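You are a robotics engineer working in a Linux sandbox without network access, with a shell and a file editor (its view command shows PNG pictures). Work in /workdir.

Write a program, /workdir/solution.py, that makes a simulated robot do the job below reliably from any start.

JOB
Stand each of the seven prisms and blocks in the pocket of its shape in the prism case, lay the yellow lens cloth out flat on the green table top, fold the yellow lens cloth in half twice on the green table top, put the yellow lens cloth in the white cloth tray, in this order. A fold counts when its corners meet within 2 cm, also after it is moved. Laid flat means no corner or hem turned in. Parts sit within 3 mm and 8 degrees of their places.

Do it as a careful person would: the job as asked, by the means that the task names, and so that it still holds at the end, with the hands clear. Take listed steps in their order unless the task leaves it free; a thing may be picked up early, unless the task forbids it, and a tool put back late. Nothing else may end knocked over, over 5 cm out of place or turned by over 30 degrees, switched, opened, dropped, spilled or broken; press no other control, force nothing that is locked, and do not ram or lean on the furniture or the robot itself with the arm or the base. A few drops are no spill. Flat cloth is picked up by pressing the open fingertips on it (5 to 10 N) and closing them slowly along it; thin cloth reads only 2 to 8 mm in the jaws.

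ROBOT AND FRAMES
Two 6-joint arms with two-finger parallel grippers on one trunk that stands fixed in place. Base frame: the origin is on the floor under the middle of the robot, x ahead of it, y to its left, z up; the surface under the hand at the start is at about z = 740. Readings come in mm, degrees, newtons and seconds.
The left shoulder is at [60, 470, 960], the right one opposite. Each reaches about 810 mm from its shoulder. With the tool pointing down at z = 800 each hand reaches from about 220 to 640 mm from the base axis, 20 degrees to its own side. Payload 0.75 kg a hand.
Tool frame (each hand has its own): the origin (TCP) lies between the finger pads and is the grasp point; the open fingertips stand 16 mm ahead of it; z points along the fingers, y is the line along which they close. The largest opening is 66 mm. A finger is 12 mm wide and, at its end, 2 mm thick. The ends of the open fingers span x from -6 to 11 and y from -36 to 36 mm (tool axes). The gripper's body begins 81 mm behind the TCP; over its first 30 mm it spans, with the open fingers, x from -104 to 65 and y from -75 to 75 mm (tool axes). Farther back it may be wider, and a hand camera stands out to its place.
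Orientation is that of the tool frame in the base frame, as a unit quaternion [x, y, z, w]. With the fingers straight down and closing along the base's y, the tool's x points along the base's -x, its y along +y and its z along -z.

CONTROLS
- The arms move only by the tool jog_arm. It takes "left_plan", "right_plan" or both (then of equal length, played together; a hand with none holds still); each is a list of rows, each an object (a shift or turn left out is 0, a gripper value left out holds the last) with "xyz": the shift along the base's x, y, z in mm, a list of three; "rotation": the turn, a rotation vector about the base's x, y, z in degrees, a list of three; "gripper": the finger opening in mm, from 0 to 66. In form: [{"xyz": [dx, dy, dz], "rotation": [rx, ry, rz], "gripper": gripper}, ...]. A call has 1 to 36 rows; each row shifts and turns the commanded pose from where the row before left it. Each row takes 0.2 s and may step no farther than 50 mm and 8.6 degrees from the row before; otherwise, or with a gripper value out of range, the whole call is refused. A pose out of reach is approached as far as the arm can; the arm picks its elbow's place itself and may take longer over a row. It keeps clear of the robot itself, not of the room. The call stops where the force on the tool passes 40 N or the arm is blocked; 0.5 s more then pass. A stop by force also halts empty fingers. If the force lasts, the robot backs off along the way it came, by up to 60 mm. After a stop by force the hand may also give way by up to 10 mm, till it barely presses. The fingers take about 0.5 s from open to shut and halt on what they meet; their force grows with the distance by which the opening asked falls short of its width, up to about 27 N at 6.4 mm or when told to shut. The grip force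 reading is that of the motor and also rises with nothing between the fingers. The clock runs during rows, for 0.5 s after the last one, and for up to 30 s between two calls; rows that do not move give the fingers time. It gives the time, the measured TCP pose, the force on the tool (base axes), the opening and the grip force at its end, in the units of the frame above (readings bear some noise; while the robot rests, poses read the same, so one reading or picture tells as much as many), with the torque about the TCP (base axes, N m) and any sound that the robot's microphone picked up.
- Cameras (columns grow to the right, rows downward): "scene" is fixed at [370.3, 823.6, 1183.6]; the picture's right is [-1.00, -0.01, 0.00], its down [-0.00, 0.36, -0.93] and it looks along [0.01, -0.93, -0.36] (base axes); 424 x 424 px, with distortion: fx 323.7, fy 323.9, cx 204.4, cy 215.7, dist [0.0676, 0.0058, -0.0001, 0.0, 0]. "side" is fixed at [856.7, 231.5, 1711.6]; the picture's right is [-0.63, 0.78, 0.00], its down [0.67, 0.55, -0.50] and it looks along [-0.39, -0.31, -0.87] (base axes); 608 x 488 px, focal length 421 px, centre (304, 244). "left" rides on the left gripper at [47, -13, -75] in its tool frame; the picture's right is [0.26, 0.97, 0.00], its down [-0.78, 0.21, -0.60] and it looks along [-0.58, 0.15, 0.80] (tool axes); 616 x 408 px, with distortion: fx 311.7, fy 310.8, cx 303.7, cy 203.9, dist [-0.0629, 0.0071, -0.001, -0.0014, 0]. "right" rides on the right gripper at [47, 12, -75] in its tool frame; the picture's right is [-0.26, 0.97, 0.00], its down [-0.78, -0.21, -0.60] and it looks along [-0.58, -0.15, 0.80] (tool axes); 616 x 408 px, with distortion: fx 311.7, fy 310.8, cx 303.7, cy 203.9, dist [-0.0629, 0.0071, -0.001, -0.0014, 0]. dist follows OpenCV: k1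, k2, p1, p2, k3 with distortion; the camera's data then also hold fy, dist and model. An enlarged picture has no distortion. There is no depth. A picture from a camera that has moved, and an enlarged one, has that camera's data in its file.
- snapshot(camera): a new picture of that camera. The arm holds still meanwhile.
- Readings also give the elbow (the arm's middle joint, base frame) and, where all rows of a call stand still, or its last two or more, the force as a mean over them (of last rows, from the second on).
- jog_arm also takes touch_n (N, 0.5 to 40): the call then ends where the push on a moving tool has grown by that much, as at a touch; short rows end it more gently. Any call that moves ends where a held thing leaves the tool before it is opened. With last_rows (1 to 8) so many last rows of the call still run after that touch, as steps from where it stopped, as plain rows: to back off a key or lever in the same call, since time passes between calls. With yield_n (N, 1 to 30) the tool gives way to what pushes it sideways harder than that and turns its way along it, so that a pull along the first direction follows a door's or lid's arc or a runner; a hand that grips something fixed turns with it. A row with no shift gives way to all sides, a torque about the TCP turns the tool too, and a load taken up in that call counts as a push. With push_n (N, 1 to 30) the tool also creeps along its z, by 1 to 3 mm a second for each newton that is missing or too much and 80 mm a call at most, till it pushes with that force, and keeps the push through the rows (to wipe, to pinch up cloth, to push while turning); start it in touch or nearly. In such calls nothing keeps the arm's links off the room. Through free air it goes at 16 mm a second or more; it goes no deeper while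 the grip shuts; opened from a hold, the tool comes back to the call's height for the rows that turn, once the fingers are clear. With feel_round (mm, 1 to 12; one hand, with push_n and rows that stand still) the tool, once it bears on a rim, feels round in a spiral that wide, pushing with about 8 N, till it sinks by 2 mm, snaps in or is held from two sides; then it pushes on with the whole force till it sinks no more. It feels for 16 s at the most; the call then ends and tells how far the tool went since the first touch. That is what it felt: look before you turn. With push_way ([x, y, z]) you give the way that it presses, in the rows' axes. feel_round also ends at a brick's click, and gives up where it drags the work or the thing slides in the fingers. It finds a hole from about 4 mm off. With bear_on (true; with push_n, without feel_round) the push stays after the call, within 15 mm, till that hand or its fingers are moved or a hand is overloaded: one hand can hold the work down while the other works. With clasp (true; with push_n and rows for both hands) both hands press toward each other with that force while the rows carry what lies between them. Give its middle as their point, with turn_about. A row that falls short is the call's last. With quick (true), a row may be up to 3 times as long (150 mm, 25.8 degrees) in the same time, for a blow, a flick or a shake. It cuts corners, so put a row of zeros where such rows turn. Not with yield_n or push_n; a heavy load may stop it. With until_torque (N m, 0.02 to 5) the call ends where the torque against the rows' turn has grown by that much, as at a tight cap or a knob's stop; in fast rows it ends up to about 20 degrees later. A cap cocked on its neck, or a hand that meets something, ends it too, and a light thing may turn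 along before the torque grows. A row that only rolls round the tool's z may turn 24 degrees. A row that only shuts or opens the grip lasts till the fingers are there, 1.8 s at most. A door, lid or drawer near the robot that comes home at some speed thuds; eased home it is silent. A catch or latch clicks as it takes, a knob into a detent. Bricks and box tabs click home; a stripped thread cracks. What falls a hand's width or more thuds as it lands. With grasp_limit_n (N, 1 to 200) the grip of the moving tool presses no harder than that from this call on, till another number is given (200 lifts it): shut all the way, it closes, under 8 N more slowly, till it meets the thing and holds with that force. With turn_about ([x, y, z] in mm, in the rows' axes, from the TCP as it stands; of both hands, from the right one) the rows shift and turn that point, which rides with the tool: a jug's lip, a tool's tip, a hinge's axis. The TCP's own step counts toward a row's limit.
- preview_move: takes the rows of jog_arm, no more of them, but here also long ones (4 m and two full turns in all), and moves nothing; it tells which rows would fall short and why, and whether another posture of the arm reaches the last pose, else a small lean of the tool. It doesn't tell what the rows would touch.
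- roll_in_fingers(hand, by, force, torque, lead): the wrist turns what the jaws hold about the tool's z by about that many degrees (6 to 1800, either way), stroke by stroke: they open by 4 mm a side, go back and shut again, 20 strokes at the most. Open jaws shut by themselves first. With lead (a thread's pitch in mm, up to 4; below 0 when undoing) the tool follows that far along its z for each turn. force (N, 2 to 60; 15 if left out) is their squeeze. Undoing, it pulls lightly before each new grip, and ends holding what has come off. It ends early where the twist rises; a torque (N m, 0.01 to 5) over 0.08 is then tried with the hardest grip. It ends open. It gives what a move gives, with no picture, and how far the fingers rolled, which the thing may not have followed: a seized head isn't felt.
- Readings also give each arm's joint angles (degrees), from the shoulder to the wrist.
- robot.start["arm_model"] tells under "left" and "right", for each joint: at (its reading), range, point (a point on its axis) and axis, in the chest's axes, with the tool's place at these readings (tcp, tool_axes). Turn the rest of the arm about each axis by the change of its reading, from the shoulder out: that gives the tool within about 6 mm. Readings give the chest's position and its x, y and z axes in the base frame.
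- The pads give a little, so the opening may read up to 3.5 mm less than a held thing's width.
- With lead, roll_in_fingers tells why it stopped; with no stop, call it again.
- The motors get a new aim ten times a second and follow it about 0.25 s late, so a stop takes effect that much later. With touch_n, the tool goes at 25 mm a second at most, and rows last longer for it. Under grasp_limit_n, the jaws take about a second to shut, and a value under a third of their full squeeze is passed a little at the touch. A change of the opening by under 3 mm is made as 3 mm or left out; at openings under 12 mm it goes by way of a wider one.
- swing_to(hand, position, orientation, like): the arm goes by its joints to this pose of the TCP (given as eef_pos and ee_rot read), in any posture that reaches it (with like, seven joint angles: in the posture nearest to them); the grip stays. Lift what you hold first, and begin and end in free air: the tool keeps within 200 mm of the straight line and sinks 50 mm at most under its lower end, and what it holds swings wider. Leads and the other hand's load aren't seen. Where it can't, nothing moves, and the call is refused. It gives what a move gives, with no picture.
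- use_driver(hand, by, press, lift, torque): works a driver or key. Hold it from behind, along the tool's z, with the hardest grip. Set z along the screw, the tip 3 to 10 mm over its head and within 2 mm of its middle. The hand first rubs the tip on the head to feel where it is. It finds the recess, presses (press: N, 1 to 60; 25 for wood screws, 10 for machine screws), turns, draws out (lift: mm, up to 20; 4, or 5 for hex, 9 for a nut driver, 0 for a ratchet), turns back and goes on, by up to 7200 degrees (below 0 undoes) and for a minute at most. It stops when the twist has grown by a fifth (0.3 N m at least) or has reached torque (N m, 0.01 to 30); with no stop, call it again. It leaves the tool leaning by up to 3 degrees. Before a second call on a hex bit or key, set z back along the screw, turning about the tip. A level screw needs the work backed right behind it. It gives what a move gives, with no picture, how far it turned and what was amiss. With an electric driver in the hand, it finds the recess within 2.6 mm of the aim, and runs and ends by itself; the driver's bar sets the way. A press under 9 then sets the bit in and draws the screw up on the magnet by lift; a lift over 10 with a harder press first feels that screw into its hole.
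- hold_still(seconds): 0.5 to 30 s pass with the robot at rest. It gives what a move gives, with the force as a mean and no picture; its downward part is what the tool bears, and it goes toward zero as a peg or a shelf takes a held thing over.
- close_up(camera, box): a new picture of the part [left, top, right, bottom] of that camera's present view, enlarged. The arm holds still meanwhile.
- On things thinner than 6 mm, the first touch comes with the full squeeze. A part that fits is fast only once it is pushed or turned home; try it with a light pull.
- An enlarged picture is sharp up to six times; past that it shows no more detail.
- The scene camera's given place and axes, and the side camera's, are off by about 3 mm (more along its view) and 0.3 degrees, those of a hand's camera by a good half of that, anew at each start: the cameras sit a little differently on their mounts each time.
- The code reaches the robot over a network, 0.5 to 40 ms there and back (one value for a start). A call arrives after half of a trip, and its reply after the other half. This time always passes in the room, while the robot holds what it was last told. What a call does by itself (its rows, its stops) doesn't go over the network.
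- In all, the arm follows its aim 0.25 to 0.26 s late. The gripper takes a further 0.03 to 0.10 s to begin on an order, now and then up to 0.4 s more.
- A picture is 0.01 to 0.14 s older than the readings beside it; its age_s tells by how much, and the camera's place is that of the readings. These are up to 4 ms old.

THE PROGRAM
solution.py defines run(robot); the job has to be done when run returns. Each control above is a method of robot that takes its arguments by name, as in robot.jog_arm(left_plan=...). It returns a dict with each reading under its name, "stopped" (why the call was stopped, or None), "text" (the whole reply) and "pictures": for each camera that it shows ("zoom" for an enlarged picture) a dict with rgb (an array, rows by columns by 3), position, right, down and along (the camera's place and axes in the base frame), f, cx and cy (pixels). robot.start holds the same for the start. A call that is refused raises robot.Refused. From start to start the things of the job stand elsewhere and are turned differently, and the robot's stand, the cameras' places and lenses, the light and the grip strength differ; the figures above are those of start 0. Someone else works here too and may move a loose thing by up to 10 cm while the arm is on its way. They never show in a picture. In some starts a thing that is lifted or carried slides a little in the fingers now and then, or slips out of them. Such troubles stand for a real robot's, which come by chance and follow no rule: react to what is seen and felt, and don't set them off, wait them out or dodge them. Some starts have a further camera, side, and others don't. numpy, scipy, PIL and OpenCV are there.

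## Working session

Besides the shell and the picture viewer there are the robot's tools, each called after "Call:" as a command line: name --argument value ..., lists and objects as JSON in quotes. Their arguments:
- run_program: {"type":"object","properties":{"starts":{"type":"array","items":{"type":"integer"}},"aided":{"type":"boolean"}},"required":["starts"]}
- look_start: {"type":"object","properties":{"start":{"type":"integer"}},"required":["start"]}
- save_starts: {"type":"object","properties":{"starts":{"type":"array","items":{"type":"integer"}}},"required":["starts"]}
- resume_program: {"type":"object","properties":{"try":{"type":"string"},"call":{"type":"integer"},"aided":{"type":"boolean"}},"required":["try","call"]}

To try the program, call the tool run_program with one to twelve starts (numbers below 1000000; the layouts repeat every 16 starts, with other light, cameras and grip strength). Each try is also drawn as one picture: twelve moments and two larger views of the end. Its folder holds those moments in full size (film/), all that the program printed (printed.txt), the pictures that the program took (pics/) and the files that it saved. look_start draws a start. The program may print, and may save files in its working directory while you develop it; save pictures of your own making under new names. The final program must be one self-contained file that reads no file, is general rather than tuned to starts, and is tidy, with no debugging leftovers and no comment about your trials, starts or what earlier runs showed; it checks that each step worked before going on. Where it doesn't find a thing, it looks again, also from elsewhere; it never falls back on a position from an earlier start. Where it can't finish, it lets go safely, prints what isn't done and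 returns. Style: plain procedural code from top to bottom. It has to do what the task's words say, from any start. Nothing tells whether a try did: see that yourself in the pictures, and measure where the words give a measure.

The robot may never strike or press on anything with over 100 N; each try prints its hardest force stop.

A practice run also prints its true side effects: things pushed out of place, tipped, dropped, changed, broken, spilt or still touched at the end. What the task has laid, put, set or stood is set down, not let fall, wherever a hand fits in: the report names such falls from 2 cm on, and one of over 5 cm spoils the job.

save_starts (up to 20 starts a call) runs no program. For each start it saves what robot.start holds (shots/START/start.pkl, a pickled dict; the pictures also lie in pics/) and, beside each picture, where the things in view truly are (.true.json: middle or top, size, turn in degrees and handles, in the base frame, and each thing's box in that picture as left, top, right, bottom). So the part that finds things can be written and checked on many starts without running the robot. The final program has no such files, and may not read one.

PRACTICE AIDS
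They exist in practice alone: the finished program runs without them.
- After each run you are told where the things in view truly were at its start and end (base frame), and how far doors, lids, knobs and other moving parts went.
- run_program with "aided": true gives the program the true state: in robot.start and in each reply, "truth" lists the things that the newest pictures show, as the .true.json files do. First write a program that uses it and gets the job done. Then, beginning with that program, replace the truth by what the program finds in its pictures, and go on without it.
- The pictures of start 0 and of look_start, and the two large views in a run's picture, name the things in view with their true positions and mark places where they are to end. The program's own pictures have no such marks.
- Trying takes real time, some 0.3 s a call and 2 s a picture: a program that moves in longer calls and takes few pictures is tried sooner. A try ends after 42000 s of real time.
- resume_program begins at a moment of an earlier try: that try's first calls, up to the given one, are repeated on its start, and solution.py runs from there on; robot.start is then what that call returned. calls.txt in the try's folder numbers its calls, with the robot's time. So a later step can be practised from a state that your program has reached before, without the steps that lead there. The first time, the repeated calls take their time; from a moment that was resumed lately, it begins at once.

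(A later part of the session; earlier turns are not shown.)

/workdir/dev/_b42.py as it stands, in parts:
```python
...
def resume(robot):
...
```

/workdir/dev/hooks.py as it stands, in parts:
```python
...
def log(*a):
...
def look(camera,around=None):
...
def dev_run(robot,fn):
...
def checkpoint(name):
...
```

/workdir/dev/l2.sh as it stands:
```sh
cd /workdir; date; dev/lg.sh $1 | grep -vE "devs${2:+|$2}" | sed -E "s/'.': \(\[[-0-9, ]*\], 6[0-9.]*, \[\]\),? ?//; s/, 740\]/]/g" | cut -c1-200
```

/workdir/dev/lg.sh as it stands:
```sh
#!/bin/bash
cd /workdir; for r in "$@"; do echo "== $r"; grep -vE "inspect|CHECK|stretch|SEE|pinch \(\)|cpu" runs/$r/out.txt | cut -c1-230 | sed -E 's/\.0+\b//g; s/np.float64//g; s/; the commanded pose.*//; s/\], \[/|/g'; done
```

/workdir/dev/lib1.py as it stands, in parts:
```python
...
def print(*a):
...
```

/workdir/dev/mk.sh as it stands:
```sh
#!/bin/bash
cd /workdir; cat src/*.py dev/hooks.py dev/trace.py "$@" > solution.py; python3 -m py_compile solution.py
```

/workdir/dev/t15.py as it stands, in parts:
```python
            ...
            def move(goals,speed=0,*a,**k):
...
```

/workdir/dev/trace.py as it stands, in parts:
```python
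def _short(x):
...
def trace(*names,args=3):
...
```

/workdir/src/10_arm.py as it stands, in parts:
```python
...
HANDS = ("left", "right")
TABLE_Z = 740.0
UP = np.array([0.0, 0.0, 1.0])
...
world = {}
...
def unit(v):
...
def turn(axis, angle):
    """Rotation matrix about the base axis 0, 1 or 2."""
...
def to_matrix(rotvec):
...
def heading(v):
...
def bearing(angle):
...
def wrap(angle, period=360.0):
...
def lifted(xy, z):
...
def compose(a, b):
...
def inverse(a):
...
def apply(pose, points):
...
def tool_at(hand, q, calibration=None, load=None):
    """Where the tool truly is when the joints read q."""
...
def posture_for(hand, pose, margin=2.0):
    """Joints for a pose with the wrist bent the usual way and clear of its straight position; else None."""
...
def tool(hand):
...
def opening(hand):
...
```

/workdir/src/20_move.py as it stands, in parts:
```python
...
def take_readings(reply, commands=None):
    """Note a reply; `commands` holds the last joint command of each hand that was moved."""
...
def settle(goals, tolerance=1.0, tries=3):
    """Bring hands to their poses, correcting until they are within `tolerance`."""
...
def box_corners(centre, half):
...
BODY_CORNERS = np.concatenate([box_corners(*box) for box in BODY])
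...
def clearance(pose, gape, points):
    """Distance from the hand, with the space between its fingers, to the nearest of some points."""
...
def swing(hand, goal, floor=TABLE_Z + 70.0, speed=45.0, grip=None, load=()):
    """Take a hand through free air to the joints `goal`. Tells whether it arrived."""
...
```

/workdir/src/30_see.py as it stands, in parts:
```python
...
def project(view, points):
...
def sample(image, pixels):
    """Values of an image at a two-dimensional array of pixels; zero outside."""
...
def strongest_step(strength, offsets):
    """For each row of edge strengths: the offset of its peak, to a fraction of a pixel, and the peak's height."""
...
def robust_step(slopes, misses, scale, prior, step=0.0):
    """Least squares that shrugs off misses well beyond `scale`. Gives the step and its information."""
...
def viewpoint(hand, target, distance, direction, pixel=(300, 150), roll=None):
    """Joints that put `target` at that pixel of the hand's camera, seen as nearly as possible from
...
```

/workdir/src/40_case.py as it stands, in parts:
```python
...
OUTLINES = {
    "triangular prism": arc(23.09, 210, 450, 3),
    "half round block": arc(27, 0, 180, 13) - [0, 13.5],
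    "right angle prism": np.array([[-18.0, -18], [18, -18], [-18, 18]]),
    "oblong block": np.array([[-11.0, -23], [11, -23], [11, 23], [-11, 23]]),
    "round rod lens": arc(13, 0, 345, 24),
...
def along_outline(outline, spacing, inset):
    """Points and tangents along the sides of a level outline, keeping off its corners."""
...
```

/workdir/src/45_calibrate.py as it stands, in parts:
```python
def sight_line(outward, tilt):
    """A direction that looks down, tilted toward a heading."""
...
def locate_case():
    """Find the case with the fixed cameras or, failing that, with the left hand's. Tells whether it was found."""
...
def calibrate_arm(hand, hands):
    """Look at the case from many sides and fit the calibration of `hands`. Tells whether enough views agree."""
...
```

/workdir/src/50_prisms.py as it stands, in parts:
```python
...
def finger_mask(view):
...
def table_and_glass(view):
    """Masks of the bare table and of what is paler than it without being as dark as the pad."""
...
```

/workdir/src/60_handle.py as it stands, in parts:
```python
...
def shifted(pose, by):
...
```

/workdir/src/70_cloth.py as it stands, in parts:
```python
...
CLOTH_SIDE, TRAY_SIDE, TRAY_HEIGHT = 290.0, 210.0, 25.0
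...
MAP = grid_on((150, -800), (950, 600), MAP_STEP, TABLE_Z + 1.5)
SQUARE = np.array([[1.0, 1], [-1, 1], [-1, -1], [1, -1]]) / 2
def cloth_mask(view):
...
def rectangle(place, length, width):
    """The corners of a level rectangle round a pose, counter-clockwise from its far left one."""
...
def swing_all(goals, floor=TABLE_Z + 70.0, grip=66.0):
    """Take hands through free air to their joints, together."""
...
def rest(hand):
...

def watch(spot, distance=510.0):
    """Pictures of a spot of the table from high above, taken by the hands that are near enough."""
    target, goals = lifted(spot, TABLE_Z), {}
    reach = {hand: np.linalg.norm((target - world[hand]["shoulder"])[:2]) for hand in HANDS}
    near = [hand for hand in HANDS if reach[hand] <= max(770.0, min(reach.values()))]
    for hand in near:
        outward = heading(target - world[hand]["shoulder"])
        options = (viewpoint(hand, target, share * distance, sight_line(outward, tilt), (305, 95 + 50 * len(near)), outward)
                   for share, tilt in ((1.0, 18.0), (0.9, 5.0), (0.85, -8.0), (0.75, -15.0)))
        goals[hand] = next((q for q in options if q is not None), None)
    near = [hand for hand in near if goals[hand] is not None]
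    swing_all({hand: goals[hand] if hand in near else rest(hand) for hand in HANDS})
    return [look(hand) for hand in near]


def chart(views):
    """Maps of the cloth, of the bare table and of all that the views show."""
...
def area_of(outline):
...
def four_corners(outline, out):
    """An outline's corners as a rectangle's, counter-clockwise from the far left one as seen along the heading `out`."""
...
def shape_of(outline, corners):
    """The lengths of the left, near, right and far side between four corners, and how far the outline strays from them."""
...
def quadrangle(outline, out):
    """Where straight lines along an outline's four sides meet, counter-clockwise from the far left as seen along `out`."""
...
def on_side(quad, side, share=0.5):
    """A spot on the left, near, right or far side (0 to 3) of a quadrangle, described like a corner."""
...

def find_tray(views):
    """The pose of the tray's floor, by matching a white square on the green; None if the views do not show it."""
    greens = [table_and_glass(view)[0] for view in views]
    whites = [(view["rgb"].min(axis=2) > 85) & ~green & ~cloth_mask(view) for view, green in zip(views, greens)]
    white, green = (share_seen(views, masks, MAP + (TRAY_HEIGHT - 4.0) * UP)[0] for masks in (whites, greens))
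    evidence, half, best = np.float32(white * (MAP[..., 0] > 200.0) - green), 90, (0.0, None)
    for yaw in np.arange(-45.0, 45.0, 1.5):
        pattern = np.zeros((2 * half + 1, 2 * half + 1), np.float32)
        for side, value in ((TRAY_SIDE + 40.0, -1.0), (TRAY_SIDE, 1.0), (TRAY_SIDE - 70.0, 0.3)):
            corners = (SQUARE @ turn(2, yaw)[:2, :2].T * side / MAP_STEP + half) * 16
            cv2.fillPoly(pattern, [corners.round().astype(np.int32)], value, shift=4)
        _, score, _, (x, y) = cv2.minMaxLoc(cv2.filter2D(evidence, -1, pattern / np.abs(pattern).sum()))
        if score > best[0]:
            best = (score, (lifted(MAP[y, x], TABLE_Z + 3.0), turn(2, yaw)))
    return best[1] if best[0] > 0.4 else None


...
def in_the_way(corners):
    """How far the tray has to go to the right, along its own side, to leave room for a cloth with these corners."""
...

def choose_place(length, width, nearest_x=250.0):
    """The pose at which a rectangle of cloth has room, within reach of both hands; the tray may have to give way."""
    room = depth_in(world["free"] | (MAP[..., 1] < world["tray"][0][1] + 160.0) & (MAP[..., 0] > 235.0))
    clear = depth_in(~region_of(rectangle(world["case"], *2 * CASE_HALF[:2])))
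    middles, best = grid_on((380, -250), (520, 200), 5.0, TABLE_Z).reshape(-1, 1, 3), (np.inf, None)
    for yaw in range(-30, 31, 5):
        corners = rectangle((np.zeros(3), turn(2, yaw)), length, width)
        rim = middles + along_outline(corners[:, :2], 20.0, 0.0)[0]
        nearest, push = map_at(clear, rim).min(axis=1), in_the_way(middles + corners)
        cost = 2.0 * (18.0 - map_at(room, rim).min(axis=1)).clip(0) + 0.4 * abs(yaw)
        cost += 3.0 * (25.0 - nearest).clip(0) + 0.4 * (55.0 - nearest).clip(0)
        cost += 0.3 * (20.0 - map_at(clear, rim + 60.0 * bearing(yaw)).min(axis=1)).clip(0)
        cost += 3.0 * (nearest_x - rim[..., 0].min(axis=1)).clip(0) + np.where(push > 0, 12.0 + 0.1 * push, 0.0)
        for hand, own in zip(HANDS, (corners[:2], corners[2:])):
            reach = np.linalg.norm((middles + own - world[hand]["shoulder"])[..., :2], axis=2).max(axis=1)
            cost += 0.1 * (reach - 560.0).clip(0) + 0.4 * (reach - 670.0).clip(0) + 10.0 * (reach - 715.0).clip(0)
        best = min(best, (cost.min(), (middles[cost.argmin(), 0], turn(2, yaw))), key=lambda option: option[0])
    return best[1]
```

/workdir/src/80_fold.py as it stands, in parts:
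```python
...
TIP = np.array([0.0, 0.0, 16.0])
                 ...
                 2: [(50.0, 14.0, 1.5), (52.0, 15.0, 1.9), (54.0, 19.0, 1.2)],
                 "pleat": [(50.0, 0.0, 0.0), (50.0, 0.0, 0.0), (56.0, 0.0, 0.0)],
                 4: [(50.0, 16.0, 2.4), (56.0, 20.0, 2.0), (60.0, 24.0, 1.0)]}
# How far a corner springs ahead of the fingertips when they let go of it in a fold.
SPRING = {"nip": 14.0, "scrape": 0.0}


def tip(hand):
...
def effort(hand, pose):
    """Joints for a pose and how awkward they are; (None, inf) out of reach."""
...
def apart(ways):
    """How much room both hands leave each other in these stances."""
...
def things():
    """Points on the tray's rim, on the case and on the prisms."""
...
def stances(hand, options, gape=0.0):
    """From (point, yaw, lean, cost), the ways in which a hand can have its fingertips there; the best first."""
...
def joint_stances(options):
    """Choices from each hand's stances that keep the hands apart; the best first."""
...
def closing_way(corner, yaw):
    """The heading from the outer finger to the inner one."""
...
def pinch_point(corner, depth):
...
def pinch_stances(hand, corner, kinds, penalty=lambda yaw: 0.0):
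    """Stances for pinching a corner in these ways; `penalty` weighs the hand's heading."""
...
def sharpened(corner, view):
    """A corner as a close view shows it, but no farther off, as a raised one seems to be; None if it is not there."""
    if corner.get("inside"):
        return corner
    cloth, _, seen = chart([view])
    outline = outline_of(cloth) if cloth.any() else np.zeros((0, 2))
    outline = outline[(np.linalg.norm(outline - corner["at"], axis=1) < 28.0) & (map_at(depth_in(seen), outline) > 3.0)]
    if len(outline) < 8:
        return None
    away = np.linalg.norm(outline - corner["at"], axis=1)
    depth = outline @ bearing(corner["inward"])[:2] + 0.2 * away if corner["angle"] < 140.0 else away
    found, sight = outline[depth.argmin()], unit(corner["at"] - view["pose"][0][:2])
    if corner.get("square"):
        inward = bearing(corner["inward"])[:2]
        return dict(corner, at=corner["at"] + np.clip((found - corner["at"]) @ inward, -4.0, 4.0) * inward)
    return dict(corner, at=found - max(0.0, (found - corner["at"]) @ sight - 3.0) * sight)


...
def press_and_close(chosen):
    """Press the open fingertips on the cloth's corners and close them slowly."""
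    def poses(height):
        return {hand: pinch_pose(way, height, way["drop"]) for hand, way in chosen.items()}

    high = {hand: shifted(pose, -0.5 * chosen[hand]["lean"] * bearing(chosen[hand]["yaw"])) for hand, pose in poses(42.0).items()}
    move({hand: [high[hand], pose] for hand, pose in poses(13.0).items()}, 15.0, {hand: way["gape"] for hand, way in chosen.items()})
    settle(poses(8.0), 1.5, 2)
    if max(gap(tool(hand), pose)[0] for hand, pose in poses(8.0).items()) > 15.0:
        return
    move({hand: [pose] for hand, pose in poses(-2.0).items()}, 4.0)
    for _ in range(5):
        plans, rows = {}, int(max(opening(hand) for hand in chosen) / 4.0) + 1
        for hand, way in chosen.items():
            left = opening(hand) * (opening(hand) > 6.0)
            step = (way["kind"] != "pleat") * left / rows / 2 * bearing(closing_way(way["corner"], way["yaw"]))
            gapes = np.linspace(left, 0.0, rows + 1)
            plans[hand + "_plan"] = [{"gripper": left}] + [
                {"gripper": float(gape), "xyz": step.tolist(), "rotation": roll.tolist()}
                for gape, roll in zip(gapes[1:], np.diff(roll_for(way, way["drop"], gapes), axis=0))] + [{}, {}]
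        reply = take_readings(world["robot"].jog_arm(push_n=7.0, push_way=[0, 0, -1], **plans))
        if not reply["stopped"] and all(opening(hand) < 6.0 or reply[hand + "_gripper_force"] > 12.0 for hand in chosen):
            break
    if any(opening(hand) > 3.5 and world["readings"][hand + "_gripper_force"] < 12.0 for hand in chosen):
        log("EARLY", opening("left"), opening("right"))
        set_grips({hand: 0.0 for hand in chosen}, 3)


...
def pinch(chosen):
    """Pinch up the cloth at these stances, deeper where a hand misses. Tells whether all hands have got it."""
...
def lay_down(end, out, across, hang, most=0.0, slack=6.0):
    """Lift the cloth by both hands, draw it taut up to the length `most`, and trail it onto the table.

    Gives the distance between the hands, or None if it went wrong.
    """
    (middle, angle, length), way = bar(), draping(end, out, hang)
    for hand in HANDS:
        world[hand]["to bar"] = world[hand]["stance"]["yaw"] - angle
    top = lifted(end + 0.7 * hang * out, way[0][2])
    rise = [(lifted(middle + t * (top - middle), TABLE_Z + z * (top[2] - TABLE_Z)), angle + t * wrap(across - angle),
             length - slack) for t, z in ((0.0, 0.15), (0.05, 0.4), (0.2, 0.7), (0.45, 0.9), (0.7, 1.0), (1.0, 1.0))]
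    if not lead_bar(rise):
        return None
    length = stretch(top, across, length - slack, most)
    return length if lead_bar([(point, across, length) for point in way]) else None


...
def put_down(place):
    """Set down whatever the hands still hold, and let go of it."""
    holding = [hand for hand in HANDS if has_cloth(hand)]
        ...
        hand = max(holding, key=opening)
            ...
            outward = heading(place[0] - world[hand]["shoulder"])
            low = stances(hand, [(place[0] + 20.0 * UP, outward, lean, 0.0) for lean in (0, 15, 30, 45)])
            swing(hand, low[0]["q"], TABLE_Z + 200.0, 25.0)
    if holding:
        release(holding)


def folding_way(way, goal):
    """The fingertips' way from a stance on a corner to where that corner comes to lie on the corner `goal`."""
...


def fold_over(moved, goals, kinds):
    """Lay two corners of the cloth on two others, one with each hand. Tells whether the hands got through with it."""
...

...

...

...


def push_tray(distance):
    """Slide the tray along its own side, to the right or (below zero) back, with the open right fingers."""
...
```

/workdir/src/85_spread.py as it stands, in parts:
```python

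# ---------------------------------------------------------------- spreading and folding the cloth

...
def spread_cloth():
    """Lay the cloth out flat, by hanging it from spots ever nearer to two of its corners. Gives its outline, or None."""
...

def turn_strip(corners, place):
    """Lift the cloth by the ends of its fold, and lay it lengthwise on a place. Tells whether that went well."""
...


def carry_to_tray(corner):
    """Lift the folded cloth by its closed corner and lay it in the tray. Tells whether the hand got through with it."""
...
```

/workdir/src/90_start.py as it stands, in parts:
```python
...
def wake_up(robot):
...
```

```bash
cd /workdir; rm -rf src_old; cp -r src src_old; python3 - <<'E'
import re
def cut(s,name):
    m=re.search(r'^def %s\(.*?(?=^def |^# -----|\Z)'%name,s,flags=re.S|re.M); assert m,name
    return s[:m.start()]+s[m.end():]
def rep(s,a,b):
    assert s.count(a)==1,(a,s.count(a)); return s.replace(a,b)
# ---- 70
s=open('src/70_cloth.py').read()
s=rep(s,'''def watch(spot, distance=510.0):
''','''def step_aside(hands):
    for hand in hands:
        if np.abs(world[hand]["q"] - rest(hand)).max() > 5.0:
            swing(hand, rest(hand))


def reach_to(hand, point):
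    return np.linalg.norm(np.asarray(point)[..., :2] - world[hand]["shoulder"][:2], axis=-1)


def watch(spot):
''')
s=rep(s,'''    reach = {hand: np.linalg.norm((target - world[hand]["shoulder"])[:2]) for hand in HANDS}
    near = [hand for hand in HANDS if reach[hand] <= max(770.0, min(reach.values()))]
''','''    near = sorted(HANDS, key=lambda hand: reach_to(hand, target))
    near = near if reach_to(near[1], target) <= 770.0 else near[:1]
''')
s=rep(s,'''viewpoint(hand, target, share * distance, sight_line(outward, tilt), (305, 95 + 50 * len(near)), outward)
                   for share, tilt in ((1.0, 18.0), (0.9, 5.0), (0.85, -8.0), (0.75, -15.0)))''','''viewpoint(hand, target, distance, sight_line(outward, tilt), (305, 95 + 50 * len(near)), outward)
                   for distance, tilt in ((510.0, 18.0), (460.0, 5.0), (435.0, -8.0), (380.0, -15.0)))''')
s=rep(s,'''    swing_all({hand: goals[hand] if hand in near else rest(hand) for hand in HANDS})
    return [look(hand) for hand in near]''','''    if len(near) == 2 and apart({hand: {"q": q, "pose": tool_at(hand, q), "gape": 66.0} for hand, q in goals.items()}) < 30.0:
        near = near[:1]
    swing_all({hand: goals[hand] if hand in near else rest(hand) for hand in HANDS})
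    return [look(hand) for hand in near]''')
s=rep(s,'''def find_tray(views):''','''def frame_of(spot):
    return lifted(spot["at"], TABLE_Z), turn(2, spot["inward"])


def sides_of(quad):
    return np.linalg.norm(np.roll(quad, -1, axis=0) - quad, axis=1)


def displacement(points, normals, views, reach):
    """The motion on the table that lays points of the cloth's outline on its border with the green in the views."""
    offsets, pivot, slopes, misses = np.arange(-reach - 9.0, reach + 9.1), points.mean(axis=0), [], []
    for view in views:
        pixels = project(view, points[:, None] + offsets[:, None] * normals[:, None] + 1.5 * UP)
        yellow, green = (sample(mask & ~finger_mask(view), pixels) for mask in (cloth_mask(view), table_and_glass(view)[0]))
        step = ndimage.correlate1d(yellow, np.array([1.0, 1, 1, 0, -1, -1, -1]) / 3, axis=1)
        found, height = strongest_step((step * (np.roll(green, -6, axis=1) > 0.5))[:, 9:-9], offsets[9:-9])
        slopes.append(np.c_[normals[:, :2], np.radians(np.cross(points - pivot, normals)[:, 2])][height > 0.6])
        misses.append(found[height > 0.6])
    slopes, misses, prior = np.concatenate(slopes), np.concatenate(misses), np.diag([0.01, 0.01, 0.5])
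    step = robust_step(slopes, misses, 2.0, prior, robust_step(slopes, misses, reach / 4.0, prior)[0])[0]
    log("   displacement", step, len(misses), len(points), np.median(np.abs(misses - slopes @ step)) if len(misses) else None)
    R = turn(2, step[2])
    return pivot + lifted(step, 0.0) - R @ pivot, R


def find_tray(views):''')
s=rep(s,'nearest_x=250.0','nearest_x=260.0')
open('src/70_cloth.py','w').write(s)
# ---- 80
s=open('src/80_fold.py').read()
for n in ('folding_way','fold_over','drag'): s=cut(s,n)
s=rep(s,'''                 "pleat": [(50.0, 0.0, 0.0), (50.0, 0.0, 0.0), (56.0, 0.0, 0.0)],
                 4: [(50.0, 16.0, 2.4), (56.0, 20.0, 2.0), (60.0, 24.0, 1.0)]}
# How far a corner springs ahead of the fingertips when they let go of it in a fold.
SPRING = {"nip": 14.0, "scrape": 0.0}
''','''                 4: [(54.0, 16.0, 1.9), (58.0, 19.0, 2.2), (60.0, 22.0, 1.5)]}
''')
s=rep(s,'''    if corner.get("inside"):
        return corner
''','')
s=rep(s,'''        inward = bearing(corner["inward"])[:2]
        return dict(corner, at=corner["at"] + np.clip((found - corner["at"]) @ inward, -4.0, 4.0) * inward)
''','''        inward = bearing(corner["inward"])[:2]
        off = np.median((outline - corner["at"]) @ inward)
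        return dict(corner, at=corner["at"] + np.clip(off, -5.0, 5.0) * inward) if abs(off) < 13.0 else None
''')
s=rep(s,'(way["kind"] != "pleat") * left','left')
s=rep(s,'''    move({hand: [pose] for hand, pose in poses(-2.0).items()}, 4.0)
''','''    move({hand: [pose] for hand, pose in poses(-2.0).items()}, 4.0)
    for hand, way in chosen.items():
        way["touch"] = lifted(tip(hand), TABLE_Z) + opening(hand) / 2 * bearing(closing_way(way["corner"], way["yaw"]))
''')
s=rep(s,'''            swing(hand, low[0]["q"], TABLE_Z + 200.0, 25.0)
''','''            if low:
                swing(hand, low[0]["q"], TABLE_Z + 200.0, 25.0)
''')
s=rep(s,'''            low = stances(hand, [(place[0] + 20.0 * UP, outward, lean, 0.0) for lean in (0, 15, 30, 45)])
''','''            low = stances(hand, [(place[0] + 20.0 * UP - back * bearing(outward), outward, lean, back)
                                 for lean in (0, 15, 30, 45) for back in (0.0, 60.0, 120.0)])
''')
open('src/80_fold.py','w').write(s.rstrip()+'\n')
# ---- 85
s=open('src/85_spread.py').read()
for n in ('turn_strip','carry_to_tray'): s=cut(s,n)
s=rep(s,'''        for hand in HANDS:
            if hand not in chosen:
                swing(hand, rest(hand))
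''','''        step_aside(hand for hand in HANDS if hand not in chosen)
''')
s=rep(s,'spreading and folding the cloth','spreading the cloth')
open('src/85_spread.py','w').write(s.rstrip()+'\n')
E
cat > src/87_folds.py <<'E'


# ---------------------------------------------------------------- folding the cloth

def grab(quad, side, shares, layers):
    """Pinch so many layers at a side of the cloth, with each hand at its share of that side.

    Gives the middle of the holds, as a point in the frame of that side's middle; None if the hands did not get them.
    """
    hem, spots = frame_of(on_side(quad, side)), {hand: on_side(quad, side, share) for hand, share in shares.items()}
    options = {hand: pinch_stances(hand, spot, [layers], lambda yaw: 0.5 * abs(wrap(yaw + 90.0 - spot["inward"], 180.0)))
               for hand, spot in spots.items()}
    chosen = next(joint_stances(options), None)
    step_aside(hand for hand in HANDS if hand not in shares)
    if chosen is None or not pinch(chosen):
        return None
    held = {hand: apply(inverse(hem), way["touch"] - lifted(way["corner"]["at"] - spots[hand]["at"], 0.0))
            for hand, way in chosen.items()}
    middle = np.mean(list(held.values()), axis=0)
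    for hand, point in held.items():
        world[hand]["hold"] = point - middle + 3.0 * unit(point - middle), hem[1].T @ tool(hand)[1]
    return middle


def tilted(point, R):
    """The pose that puts the lower part of the shut fingertips on a point."""
    return point + UP * (6.0 * abs(R[2, 0]) + 3.0 * abs(R[2, 1])) - R @ TIP, R


def holding_stances(hand, point, R, last):
    """Stances with the fingertips on a point that stray little from the orientation R and from the joints `last`."""
    ways, points, outward = [], things(), heading(point - world[hand]["shoulder"])
    points, height = points[np.abs(points - point).max(axis=1) < 190.0], point[2] - TABLE_Z
    for twist, lean, roll in itertools.product((0, -12, 12, -25, 25, -40, 40), (-30, -15, 0, 10, 20, 30, 45, 60), (0, -20, 20)):
        pose = tilted(point, to_matrix(roll * bearing(outward) - lean * bearing(outward + 90.0)) @ turn(2, twist) @ R)
        q, awkward = effort(hand, pose)
        if q is None or apply(pose, BODY_CORNERS)[:, 2].min() < TABLE_Z + 12.0:
            continue
        room = clearance(pose, 0.0, points)
        if room > 4.0 and pose[1][2, 2] < np.interp(height, (10.0, 120.0), (-0.66, -0.1)):
            cost = 0.5 * abs(twist) + np.interp(height, (20.0, 200.0), (0.35, 0.12)) * np.hypot(lean, roll)
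            cost += 0.6 * awkward + 3.0 * max(0.0, 14.0 - room) + 0.08 * np.abs(q - last)[3:].sum()
            ways.append({"cost": cost, "gape": 0.0, "pose": pose, "q": q})
    return sorted(ways, key=lambda way: way["cost"])


def convey(hands, steps, speed=25.0):
    """Lead the held side of the cloth through steps, each the middle of the holds and the side's inward heading.

    Tells whether the hands got through, still holding it.
    """
    poses, last = {hand: [] for hand in hands}, world
    for middle, inward in steps:
        last = next(joint_stances({
            hand: holding_stances(hand, *compose((middle, turn(2, inward)), world[hand]["hold"]), last[hand]["q"])
            for hand in hands}), None)
        if last is None:
            log("NO WAY", middle, inward)
            return False
        for hand in hands:
            poses[hand].append(last[hand]["pose"])
    for hand in hands:
        world[hand]["stance"] = dict(world[hand]["stance"], pose=poses[hand][-1])
    return all(map(has_cloth, hands)) and move(poses, speed) and all(map(has_cloth, hands))


def rising(first, top, headings):
    """Steps from the table at `first` up to the point `top`, turning from one heading to another."""
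    return [(lifted(first + t * (top - first), TABLE_Z + z * (top[2] - TABLE_Z)), headings[0] + t * wrap(np.diff(headings)[0]))
            for t, z in ((0.0, 0.14), (0.05, 0.45), (0.2, 0.8), (0.5, 0.97), (1.0, 1.0))]


def open_toward(hands, way, gape):
    """Settle at the end of a way and open, so that only the fingers on the side `way` move."""
    settle({hand: world[hand]["stance"]["pose"] for hand in hands}, 1.5, 2)
    probe("down", hands)
    plans = {hand + "_plan": [{"gripper": float(g), "xyz": (way * (gape - opening(hand)) / 12).tolist()}
                              for g in np.linspace(opening(hand), gape, 7)[1:]] + [{}] for hand in hands}
    take_readings(world["robot"].jog_arm(**plans))


def slide_off(hands, shifts):
    return move({hand: [shifted(tool(hand), shift) for shift in shifts] for hand in hands}, 10.0)


def bear_on(point, yaws, gape, travel=np.zeros(3)):
    """Set the fingertips of the hand that suits best on the cloth, with reach left for a travel. Gives the hand or None."""
    point, best = lifted(point, TABLE_Z + 2.0), (np.inf, None, None)
    for hand in HANDS:
        for way in stances(hand, [(point, yaw, lean, 0.1 * abs(lean)) for yaw in yaws for lean in (-15, 0, 15, 30, 40)], 60.0):
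            cost = way["cost"] + max(effort(hand, shifted(way["pose"], shift))[1] for shift in (travel, 45.0 * UP))
            cost += 0.03 * reach_to(hand, point) + 0.03 * np.abs(way["q"] - world[hand]["q"]).max()
            best = min(best, (cost, hand, way["pose"]), key=lambda option: option[0])
    _, hand, pose = best
    if hand is None:
        return None
    step_aside([HANDS[hand == "left"]])
    swing(hand, posture_for(hand, shifted(pose, 45.0 * UP)), TABLE_Z + 45.0, grip=gape)
    move({hand: [shifted(pose, 10.0 * UP)]}, 12.0)
    return hand if move({hand: [shifted(pose, -1.0 * UP)]}, 4.0) else None


def rub(hand, rows, force):
    take_readings(world["robot"].jog_arm(push_n=force, push_way=[0, 0, -1], **{hand + "_plan": [{}, {}] + rows + [{}]}))


def crease(quad, side, shares):
    """Press the open fingertips on spots along a fold, so that it lasts."""
    for share in shares:
        spot = on_side(quad, side, share)
        hand = bear_on(pinch_point(spot, 5.0), (spot["inward"], spot["inward"] + 180.0), 46.0)
        if hand:
            rub(hand, [{}], 7.0)
            slide_off([hand], [35.0 * UP])


def unroll(point, out):
    """Turn a hem forward: one fingertip holds the cloth at a point while the other strokes it along `out`."""
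    hand = bear_on(point, (heading(out) + 90.0, heading(out) - 90.0), 3.0, 80.0 * out)
    if hand:
        probe("pressed", [hand])
        step = {"xyz": (2.55 * out).tolist(), "rotation": (0.09 * np.cross(out, UP)).tolist()}
        rub(hand, [dict(step, gripper=float(gape)) for gape in np.linspace(3.0, 64.0, 13)[1:]], 4.0)
        probe("opened", [hand])
        slide_off([hand], [6.0 * UP, 9.0 * UP + 40.0 * out, 40.0 * UP + 50.0 * out])


def drag(point, travel):
    """Slide the cloth along the table under the fingertips."""
    hand = bear_on(point, range(-90, 91, 15), 40.0, travel)
    if hand:
        rub(hand, [{"xyz": (travel / 10).tolist()}] * 10, 3.0)
        slide_off([hand], [40.0 * UP])
        world["cloth"] = world["cloth"] + travel


def see_quadrangle():
    """The cloth's outline and its quadrangle, seen from above; two times None if there is none."""
    outline = see_cloth()
    return outline, None if outline is None else quadrangle(outline, heading(world["place"][1][:, 0]))


def measures(quad, outline, depth, length):
    """Tells whether the cloth is a rectangle of about this depth, ahead of the robot, and this length."""
    excess = sides_of(quad) - [depth, length, depth, length]
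    stray = shape_of(outline, [{"at": corner} for corner in quad])[1]
    log("MEASURES", sides_of(quad).round(), round(stray))
    return excess.min() > -22.0 and excess.max() < 18.0 and stray < 18.0


def fold_once(quad):
    """Hang the flat cloth by a hem, trail half of it onto the table and lay the other half back on it.

    Gives the side on which the hems lie, or None if the hands did not get through with it.
    """
    side = 1 if quad[1:3, 0].min() > 243.0 else 3
    ahead, width, hem = world["place"][1][:, 0], sides_of(quad)[[1, 3]].mean(), on_side(quad, side)
    bite = grab(quad, side, dict(zip(HANDS[::2 - side], (45.0 / width, 1.0 - 45.0 / width))), 1)
    if bite is None:
        return None
    out, hang = (2 - side) * ahead, CLOTH_SIDE - bite[0]
    world["cloth"] = world["place"][0] - 30.0 * ahead
    goal = world["cloth"] - CLOTH_SIDE / 4 * out, turn(2, heading(out))
    way = [(apply(goal, hang * np.array([x, 0.0, z])) + 7.0 * UP, heading(out))
           for x, z in ((-0.25, 1.16), (-0.17, 1.04), (0.07, 0.9), (0.33, 0.68), (0.55, 0.45))]
    top = apply(goal, hang * np.array([0.1, 0.0, 1.19]))
    if not convey(HANDS, rising(apply(frame_of(hem), bite), top, (hem["inward"], heading(out))) + way):
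        return None
    rim, tangents = along_outline(SQUARE * [70.0, width] + [35.0, 0.0], 5.0, 10.0)
    rim, normals = rim[rim[:, 0] < 65.0], np.cross(tangents, UP)[rim[:, 0] < 65.0]
    for reach, steps in ((45.0, ((88, 95), (47, 55))), (12.0, ((18, 26), (0, 12), (0, 7)))):
        probe("look", [])
        goal = compose(displacement(apply(goal, rim), normals @ goal[1].T, [look(hand) for hand in HANDS], reach), goal)
        if not convey(HANDS, [(apply(goal, bite + [x - 3.0, 0.0, z]), heading(goal[1][:, 0])) for x, z in steps], 18.0):
            return None
    open_toward(HANDS, -goal[1][:, 0], 36.0)
    slide_off(HANDS, [10.0 * UP, 35.0 * UP])
    return side


def fold_again(quad, outline, open_side):
    """Lay one end of the folded strip on the other. Gives the side on which the ends lie, or None."""
    hand, side = ("left", 0) if reach_to("left", on_side(quad, 2)["at"]) < 705.0 else ("right", 2)
    hem, ends = on_side(quad, side), [lifted(quad[k % 4], TABLE_Z) for k in (open_side, open_side + 1)]
    moved, goal = sorted(ends, key=lambda corner: np.linalg.norm(corner[:2] - hem["at"]))
    bite = grab(quad, side, {hand: 0.5}, 2)
    if bite is None:
        return None
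    out, first = unit(goal - moved), apply(frame_of(hem), bite)
    last = first + ((moved + goal - 2 * first) @ out + 6.0) * out
    arch = [(first + t * (last - first) + z * UP, hem["inward"]) for t, z in ((0.06, 22), (0.22, 58), (0.45, 90), (0.6, 90), (0.8, 56))]
    if not convey([hand], arch, 18.0):
        return None
    rim, normals = np.c_[outline, np.full(len(outline), TABLE_Z)], np.roll(outline, -4, axis=0) - np.roll(outline, 4, axis=0)
    near = (goal - rim) @ out < 60.0
    probe("look", [])
    crept = displacement(rim[near], np.cross(unit(np.c_[normals, np.zeros(len(rim))]), UP)[near], [look(hand)], 30.0)
    last, goal, out = apply(crept, last), apply(crept, goal), crept[1] @ out
    if not convey([hand], [(last - x * out + z * UP, hem["inward"]) for x, z in ((13, 27), (0, 12))], 18.0):
        return None
    open_toward([hand], -out, 40.0)
    slide_off([hand], [25.0 * out + 3.0 * UP, 50.0 * out + 25.0 * UP, 50.0 * out + 60.0 * UP])
    probe("released", [hand])
    unroll(goal - 106.0 * out + 52.0 * bearing(on_side(quad, open_side)["inward"]), out)
    world["cloth"] = (goal + last) / 2 - 50.0 * out
    return 2 - side


def stow(quad, side):
    """Lift the packet by all its layers at the side on which the ends lie, and trail it into the tray."""
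    tray, hem, length = world["tray"], on_side(quad, side), sides_of(quad)[[1, 3]].mean()
    bite = grab(quad, side, {"right": 0.5}, 4)
    if bite is None or opening("right") < 2.55:
        return False
    inward = hem["inward"] + wrap(heading(tray[1][:, 0]) - hem["inward"], 90.0)
    goal, hang = (tray[0] - length / 2 * bearing(inward), turn(2, inward)), length - bite[0]
    way = [(apply(goal, bite + hang * np.array([x, 0.0, z])) + 8.0 * UP, inward)
           for x, z in ((1.1, 1.22), (1.1, 1.03), (0.92, 0.88), (0.6, 0.55), (0.25, 0.2), (0.08, 0.04), (0.0, 0.0))]
    first, top = apply(frame_of(hem), bite), (hang + 62.0) * UP
    steps = rising(first, first + top + 0.3 * hang * bearing(hem["inward"]), [hem["inward"]] * 2)
    if not convey(["right"], steps + [(lifted(way[0][0], TABLE_Z) + top, inward)] + way, 18.0):
        return False
    open_toward(["right"], -goal[1][:, 0], 40.0)
    slide_off(["right"], [15.0 * UP, 50.0 * UP])
    world["cloth"] = tray[0]
    return True
E
cat > src/88_job.py <<'E'


def see_tray():
    """Find the tray anew, where it was or elsewhere. Tells whether it was found."""
    views = []
    for spot in (world["tray"][0], (420, -250), (420, -500), (420, 30)):
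        views += watch(spot)
        found = find_tray(views)
        if found:
            world["tray"] = found
            return True
    return False


def shift_tray(distance):
    """Push the tray to the right, or below zero to the left, and keep count of how far it has been pushed."""
    before = world["tray"]
    step_aside(["left"])
    push_tray(distance)
    world["tray"] = shifted(before, -distance * before[1][:, 1])
    see_tray()
    world["pushed"] += np.clip((before[0] - world["tray"][0]) @ before[1][:, 1], *sorted((0.0, 1.15 * distance)))


def clear_place():
    """Choose a place for the flat cloth, and push the tray aside if it is in the way. Tells whether all was found."""
    views = watch((420, -350)) + watch((420, 30))
    cloth, green, seen = chart(views)
    world.update(pushed=0.0, tray=find_tray(views), free=ndimage.binary_closing(green | cloth | ~seen, np.ones((3, 3))),
                 cloth=MAP[cloth].mean(axis=0) if cloth.any() else np.array([580.0, -300.0, TABLE_Z]))
    if world["tray"] is None:
        world["tray"] = np.array([420.0, -400.0, TABLE_Z]), np.eye(3)
        if not see_tray():
            return False
    world["place"] = choose_place(295.0, 295.0)
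    need = in_the_way(rectangle(world["place"], 295.0, 295.0))
    log("place", world["place"][0], need)
    if need > 0.0:
        shift_tray(need + 5.0)
    return True


def fold_and_stow():
    """One go at the cloth, from whatever state it is in. Gives the step that failed, or None."""
    outline = spread_cloth()
    if outline is None:
        return "laying the cloth flat"
    checkpoint("flat")
    open_side = fold_once(quadrangle(outline, heading(world["place"][1][:, 0])))
    if open_side is None:
        return "the first fold"
    outline, quad = see_quadrangle()
    result("fold1")
    if outline is None or not measures(quad, outline, CLOTH_SIDE / 2, CLOTH_SIDE):
        return "the first fold"
    crease(quad, 4 - open_side, (0.13, 0.38, 0.62, 0.87))
    outline, quad = see_quadrangle()
    result("creased1")
    if outline is None or not measures(quad, outline, CLOTH_SIDE / 2, CLOTH_SIDE):
        return "the first fold"
    checkpoint("strip")
    side = fold_again(quad, outline, open_side)
    if side is None:
        return "the second fold"
    outline, quad = see_quadrangle()
    result("fold2")
    if outline is None or not measures(quad, outline, CLOTH_SIDE / 2, CLOTH_SIDE / 2):
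        return "the second fold"
    crease(quad, 2 - side, (0.27, 0.73))
    see_tray()
    for _ in range(3):
        outline, quad = see_quadrangle()
        result("creased2")
        if outline is None or not measures(quad, outline, CLOTH_SIDE / 2, CLOTH_SIDE / 2):
            return "the second fold"
        hem, tray = lifted(on_side(quad, side)["at"], TABLE_Z), world["tray"]
        room = min((np.c_[quad, np.full(4, TABLE_Z)] - tray[0]) @ tray[1][:, 1]) - TRAY_SIDE / 2
        travel = max(30.0 - room, 0.0) * 1.5 - np.clip(1.3 * (reach_to("right", hem) - 525.0), 0.0, max(room - 45.0, 0.0))
        if abs(travel) < 15.0:
            break
        drag(quad.mean(axis=0), travel * tray[1][:, 1])
    checkpoint("packet")
    if not stow(quad, side):
        return "putting the cloth in the tray"
    outline, quad = see_quadrangle()
    result("stowed")
    measures(quad, outline, CLOTH_SIDE / 2, CLOTH_SIDE / 2)
    return None
E
cat > dev/cj.py <<'E'
trace('calibrate_arm','pinch','lay_down','push_tray','trail','grab','drag','fold_once','fold_again','stow',args=0)
def TC(): return np.array(TRUTH['yellow lens cloth']['own_corners'])
def own():
    t=TRUTH.get('yellow lens cloth'); return t and (np.array(t['own_corners']).astype(int).tolist(),t['lies_open'],t['top_z'])
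_pw=plan_way
def plan_way(*a):
    r=_pw(*a)
    if r is None: log('NO PLAN',_short(list(a[0].values())[0]))
    return r
_sc=see_cloth
def see_cloth():
    world['tag']='watch'; o=_sc(); world['tag']=None
    if o is not None:
        sides,stray=shape_of(o,four_corners(o,0.)); log('SEE area',area_of(o)/9e4,sides.round(),stray,own())
    return o
_insp=inspect
def inspect(ch):
    world['tag']='hover'; r=_insp(ch); world['tag']=None
    log(' inspect',{h[0]:(w['corner']['at'].round().tolist(),r and r[h]['at'].round().tolist(),round(w['yaw']),w['lean'],round(w['cost'])) for h,w in ch.items()}); return r
_pc=press_and_close
def press_and_close(ch):
    T=TC() if TRUTH else np.zeros((4,3)); _pc(ch)
    for h,w in ch.items():
        d=np.linalg.norm(T[:,:2]-w['corner']['at'],axis=1); k=d.argmin(); R=turn(2,-w['corner']['inward']); c=lifted(w['corner']['at'],TABLE_Z)
        log('PINCH',h[0],w['kind'],int(w['depth']),'off %d lean %d ang %d r %d'%(wrap(w['yaw']+90-w['corner']['inward'],180),w['lean'],w['corner']['angle'],reach_to(h,c)),'k%d d%d z%d'%(k,d[k],T[k,2]-741),'open',opening(h),'touch',(R@(w.get('touch',c)-c))[:2].round(),'pin',(R@(tip(h)-c))[:2].round())
PROBE=[True]
def probe(tag,hands):
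    if not PROBE[0]: return
    world['tag']='film:'+tag
    for h in hands: look(h)
    if tag!='look': look('scene',box_corners(lifted(TC().mean(0),770),[130,160,40]))
    world['tag']='film:look' if tag=='look' else None
    if tag!='look': log('  probe',tag,TC().astype(int).tolist(),{h[0]:(tip(h).round().astype(int).tolist(),opening(h)) for h in hands})
_disp=displacement
def displacement(*a):
    world['tag']=None; r=_disp(*a); VIEWS[-1]['fit']=(a[0],apply(r,a[0])); log('   true',TC().astype(int).tolist()); return r
def result(tag):
    if not TRUTH: return
    T=TC(); D=np.linalg.norm(T[:,None]-T[None],axis=2); VIEWS[-1]['result']=tag
    log('RES',tag,'max %.0f'%D.max(),['%d/%d: %+.0f %+.0f %+.0f'%(i,j,*(T[i]-T[j])) for i in range(4) for j in range(i) if D[i,j]<80])
def prepare(robot):
    wake_up(robot); locate_case(); swing('right',rest('right'),grip=66.)
    calibrate_arm('left',['left']); swing('left',rest('left')); calibrate_arm('right',['left','right'])
    for n in OUTLINES:
        if n in TRUTH: world['loose'][n]=(np.array(TRUTH[n]['centre']),np.eye(3))
    clear_place(); checkpoint('cal')
def cloth_job():
    r=fold_and_stow(); log('FAILED',r); print(r)
    if r: put_down(world['place'])
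    if world['pushed']>15: see_tray(); shift_tray(-world['pushed']); log('pushed',world['pushed'])
    result('end')
def run(robot): dev_run(robot,main)
E
cat > dev/e60.py <<'E'
def main(robot):
    resume(robot); world['pushed']=108.; cloth_job()
E
dev/mk.sh dev/_b42.py dev/cj.py dev/e60.py
```

```text
(no output)
```

Call:
resume_program --try "042_start37" --call 86 --aided true

```text
start 37: the program ran to its end; ended at 367 s after 125 calls; force stops 0; side effects: none; picture: runs/069_start37/film.png
truly, at the start (base frame, mm): prism case middle [575.0, 342.0, 749.0], turned 96.0 degrees; triangular prism middle [302.0, 299.0, 761.0], turned -60.0 degrees; half round block middle [307.0, 475.0, 761.0], turned -98.0 degrees; right angle prism middle [348.0, 543.0, 758.0], turned 105.0 degrees; oblong block middle [300.0, 366.0, 761.0], turned -161.0 degrees; round rod lens middle [375.0, 251.0, 753.0], turned -180.0 degrees; splitter cube middle [413.0, 430.0, 758.0], turned -81.0 degrees; trapezoid prism middle [366.0, 344.0, 761.0], turned -5.0 degrees; yellow lens cloth middle [595.0, -212.0, 760.0], its own corners [[570.0, -127.0, 741.0], [598.0, -208.0, 740.0], [661.0, -331.0, 741.0], [571.0, -242.0, 765.0]], 19% lying open; green table top top [635.0, 350.0, 740.0], turned -90.0 degrees; white cloth tray inside top [394.0, -195.0, 743.0], turned -98.0 degrees; black pad middle [335.0, 400.0, 743.0], turned -90.0 degrees; white cloth tray middle [394.0, -195.0, 752.0], turned -98.0 degrees
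truly, at the end (base frame, mm): prism case middle [575.0, 342.0, 749.0], turned 96.0 degrees; triangular prism middle [302.0, 299.0, 761.0], turned -60.0 degrees; half round block middle [307.0, 475.0, 761.0], turned -98.0 degrees; right angle prism middle [348.0, 543.0, 758.0], turned 105.0 degrees; oblong block middle [300.0, 366.0, 761.0], turned -161.0 degrees; round rod lens middle [375.0, 251.0, 753.0], turned -180.0 degrees; splitter cube middle [413.0, 430.0, 758.0], turned -81.0 degrees; trapezoid prism middle [366.0, 344.0, 761.0], turned -5.0 degrees; yellow lens cloth middle [396.0, -190.0, 750.0], its own corners [[336.0, -266.0, 764.0], [323.0, -252.0, 758.0], [320.0, -243.0, 762.0], [359.0, -235.0, 745.0]], 25% lying open; green table top top [635.0, 350.0, 740.0], turned -90.0 degrees; white cloth tray inside top [396.0, -199.0, 743.0], turned -100.0 degrees; white cloth tray middle [396.0, -199.0, 752.0], turned -100.0 degrees
None
```

```bash
cd /workdir; dev/l2.sh 069_start37 tips; python3 dev/fl.py 069_start37 6 300
```

```text
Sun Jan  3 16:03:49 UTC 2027
== 069_start37
[97 178s] PINCH l 1 13 off -20 lean 47 ang 180 r 423 k1 d51 z0 open 2.10 touch [ 31. -12.] pin [ 29. -16.]
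[97 178s] PINCH r 1 13 off -20 lean -30 ang 180 r 413 k0 d45 z0 open 1.90 touch [ 31. -10.] pin [28. -9.]
[97 178s]   grab () -> [31.1, -11, 0] open 2.1 1.9
[100 186s]    displacement [-28.64   0.     1.51] 17 85 0.98
[100 186s]    true [[426, -132, 848|440, 144, 851|272, 151, 741|287, -133, 741]]
[103 188s]    displacement [0.76 7.93 0.84] 56 85 1.02
[103 188s]    true [[337, -145, 790|342, 136, 791|272, 151, 741|284, -134, 741]]
[109 192s]   probe down [[289, -137, 742|295, 141, 744|264, 150, 741|282, -134, 741]] {'l': ([294, 98, 750], 2.1), 'r': ([302, -103, 748], 1.9)}
[111 196s] fold_once () -> 1 open 35.9 35.7
[114 199s] RES fold1 max 288 ['2/1: -10 +10 -1', '3/0: -4 +3 -1']
[114 199s] MEASURES [140. 294. 145. 290.] 4
[139 244s] RES creased1 max 290 ['2/1: -10 +10 -1', '3/0: -4 +4 +0']
[139 244s] MEASURES [143. 293. 144. 287.] 5
[147 259s] PINCH l 2 14 off 0 lean 0 ang 180 r 419 k1 d56 z1 open 3.40 touch [40.  2.] pin [43.  8.]
[147 259s]   grab () -> [40.3, 2.2, 0] open 3.4 65.7
[149 263s]    displacement [ -3.51 -13.08   0.22] 40 129 0.31
[149 263s]    true [[279, -147, 741|297, -23, 802|305, -13, 785|275, -143, 741]]
[154 267s]   probe down [[284, -168, 744|284, -88, 760|282, -83, 745|279, -159, 741]] {'l': ([336, -116, 753], 3.4)}
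[158 272s]   probe released [[284, -170, 741|276, -153, 748|270, -143, 751|279, -160, 741]] {'l': ([338, -149, 817], 39.9)}
[164 283s]   probe pressed [[283, -170, 741|276, -153, 748|270, -143, 751|279, -160, 741]] {'r': ([315, -49, 741], 2.1)}
[167 287s]   probe opened [[283, -162, 741|276, -145, 747|270, -136, 751|279, -152, 741]] {'r': ([316, -71, 741], 64)}
[168 289s] fold_again () -> 2 open 39.9 63.6
[171 293s] RES fold2 max 30 ['1/0: -8 +17 +4', '2/0: -14 +25 +8', '2/1: -6 +8 +4', '3/0: -5 +10 +0', '3/1: +3 -7 -4', '3/2: +9 -15 -8']
[171 293s] MEASURES [142. 154. 156. 144.] 11
[187 321s] RES creased2 max 25 ['1/0: -6 +16 +3', '2/0: -9 +22 +8', '2/1: -3 +6 +5', '3/0: -3 +10 +0', '3/1: +3 -6 -3', '3/2: +6 -12 -8']
[187 321s] MEASURES [145. 153. 149. 146.] 8
[193 335s] PINCH r 4 16 off 0 lean 0 ang 180 r 422 k0 d59 z0 open 3.40 touch [44. -1.] pin [47. -5.]
[193 335s]   grab () -> [44, -1.4, 0] open 65.9 3.4
[198 345s]   probe down [[337, -326, 800|314, -329, 794|310, -317, 792|344, -330, 745]] {'r': ([365, -333, 751], 2.5)}
[200 349s] stow () -> True open 65.9 40.1
[202 351s] RES stowed max 44 ['1/0: -14 +14 -6', '2/0: -17 +23 -2', '2/1: -3 +9 +4', '3/0: +22 +31 -20', '3/1: +36 +17 -14', '3/2: +39 +8 -18']
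[202 351s] MEASURES [145. 151. 145. 138.] 10
[202 351s] FAILED None
[208 364s] push_tray () -> True open 65.9 60.1
[211 367s] pushed 4.13
[211 367s] RES end max 43 ['1/0: -13 +14 -6', '2/0: -16 +23 -2', '2/1: -3 +9 +4', '3/0: +23 +31 -19', '3/1: +36 +17 -13', '3/2: +39 +8 -17']
```

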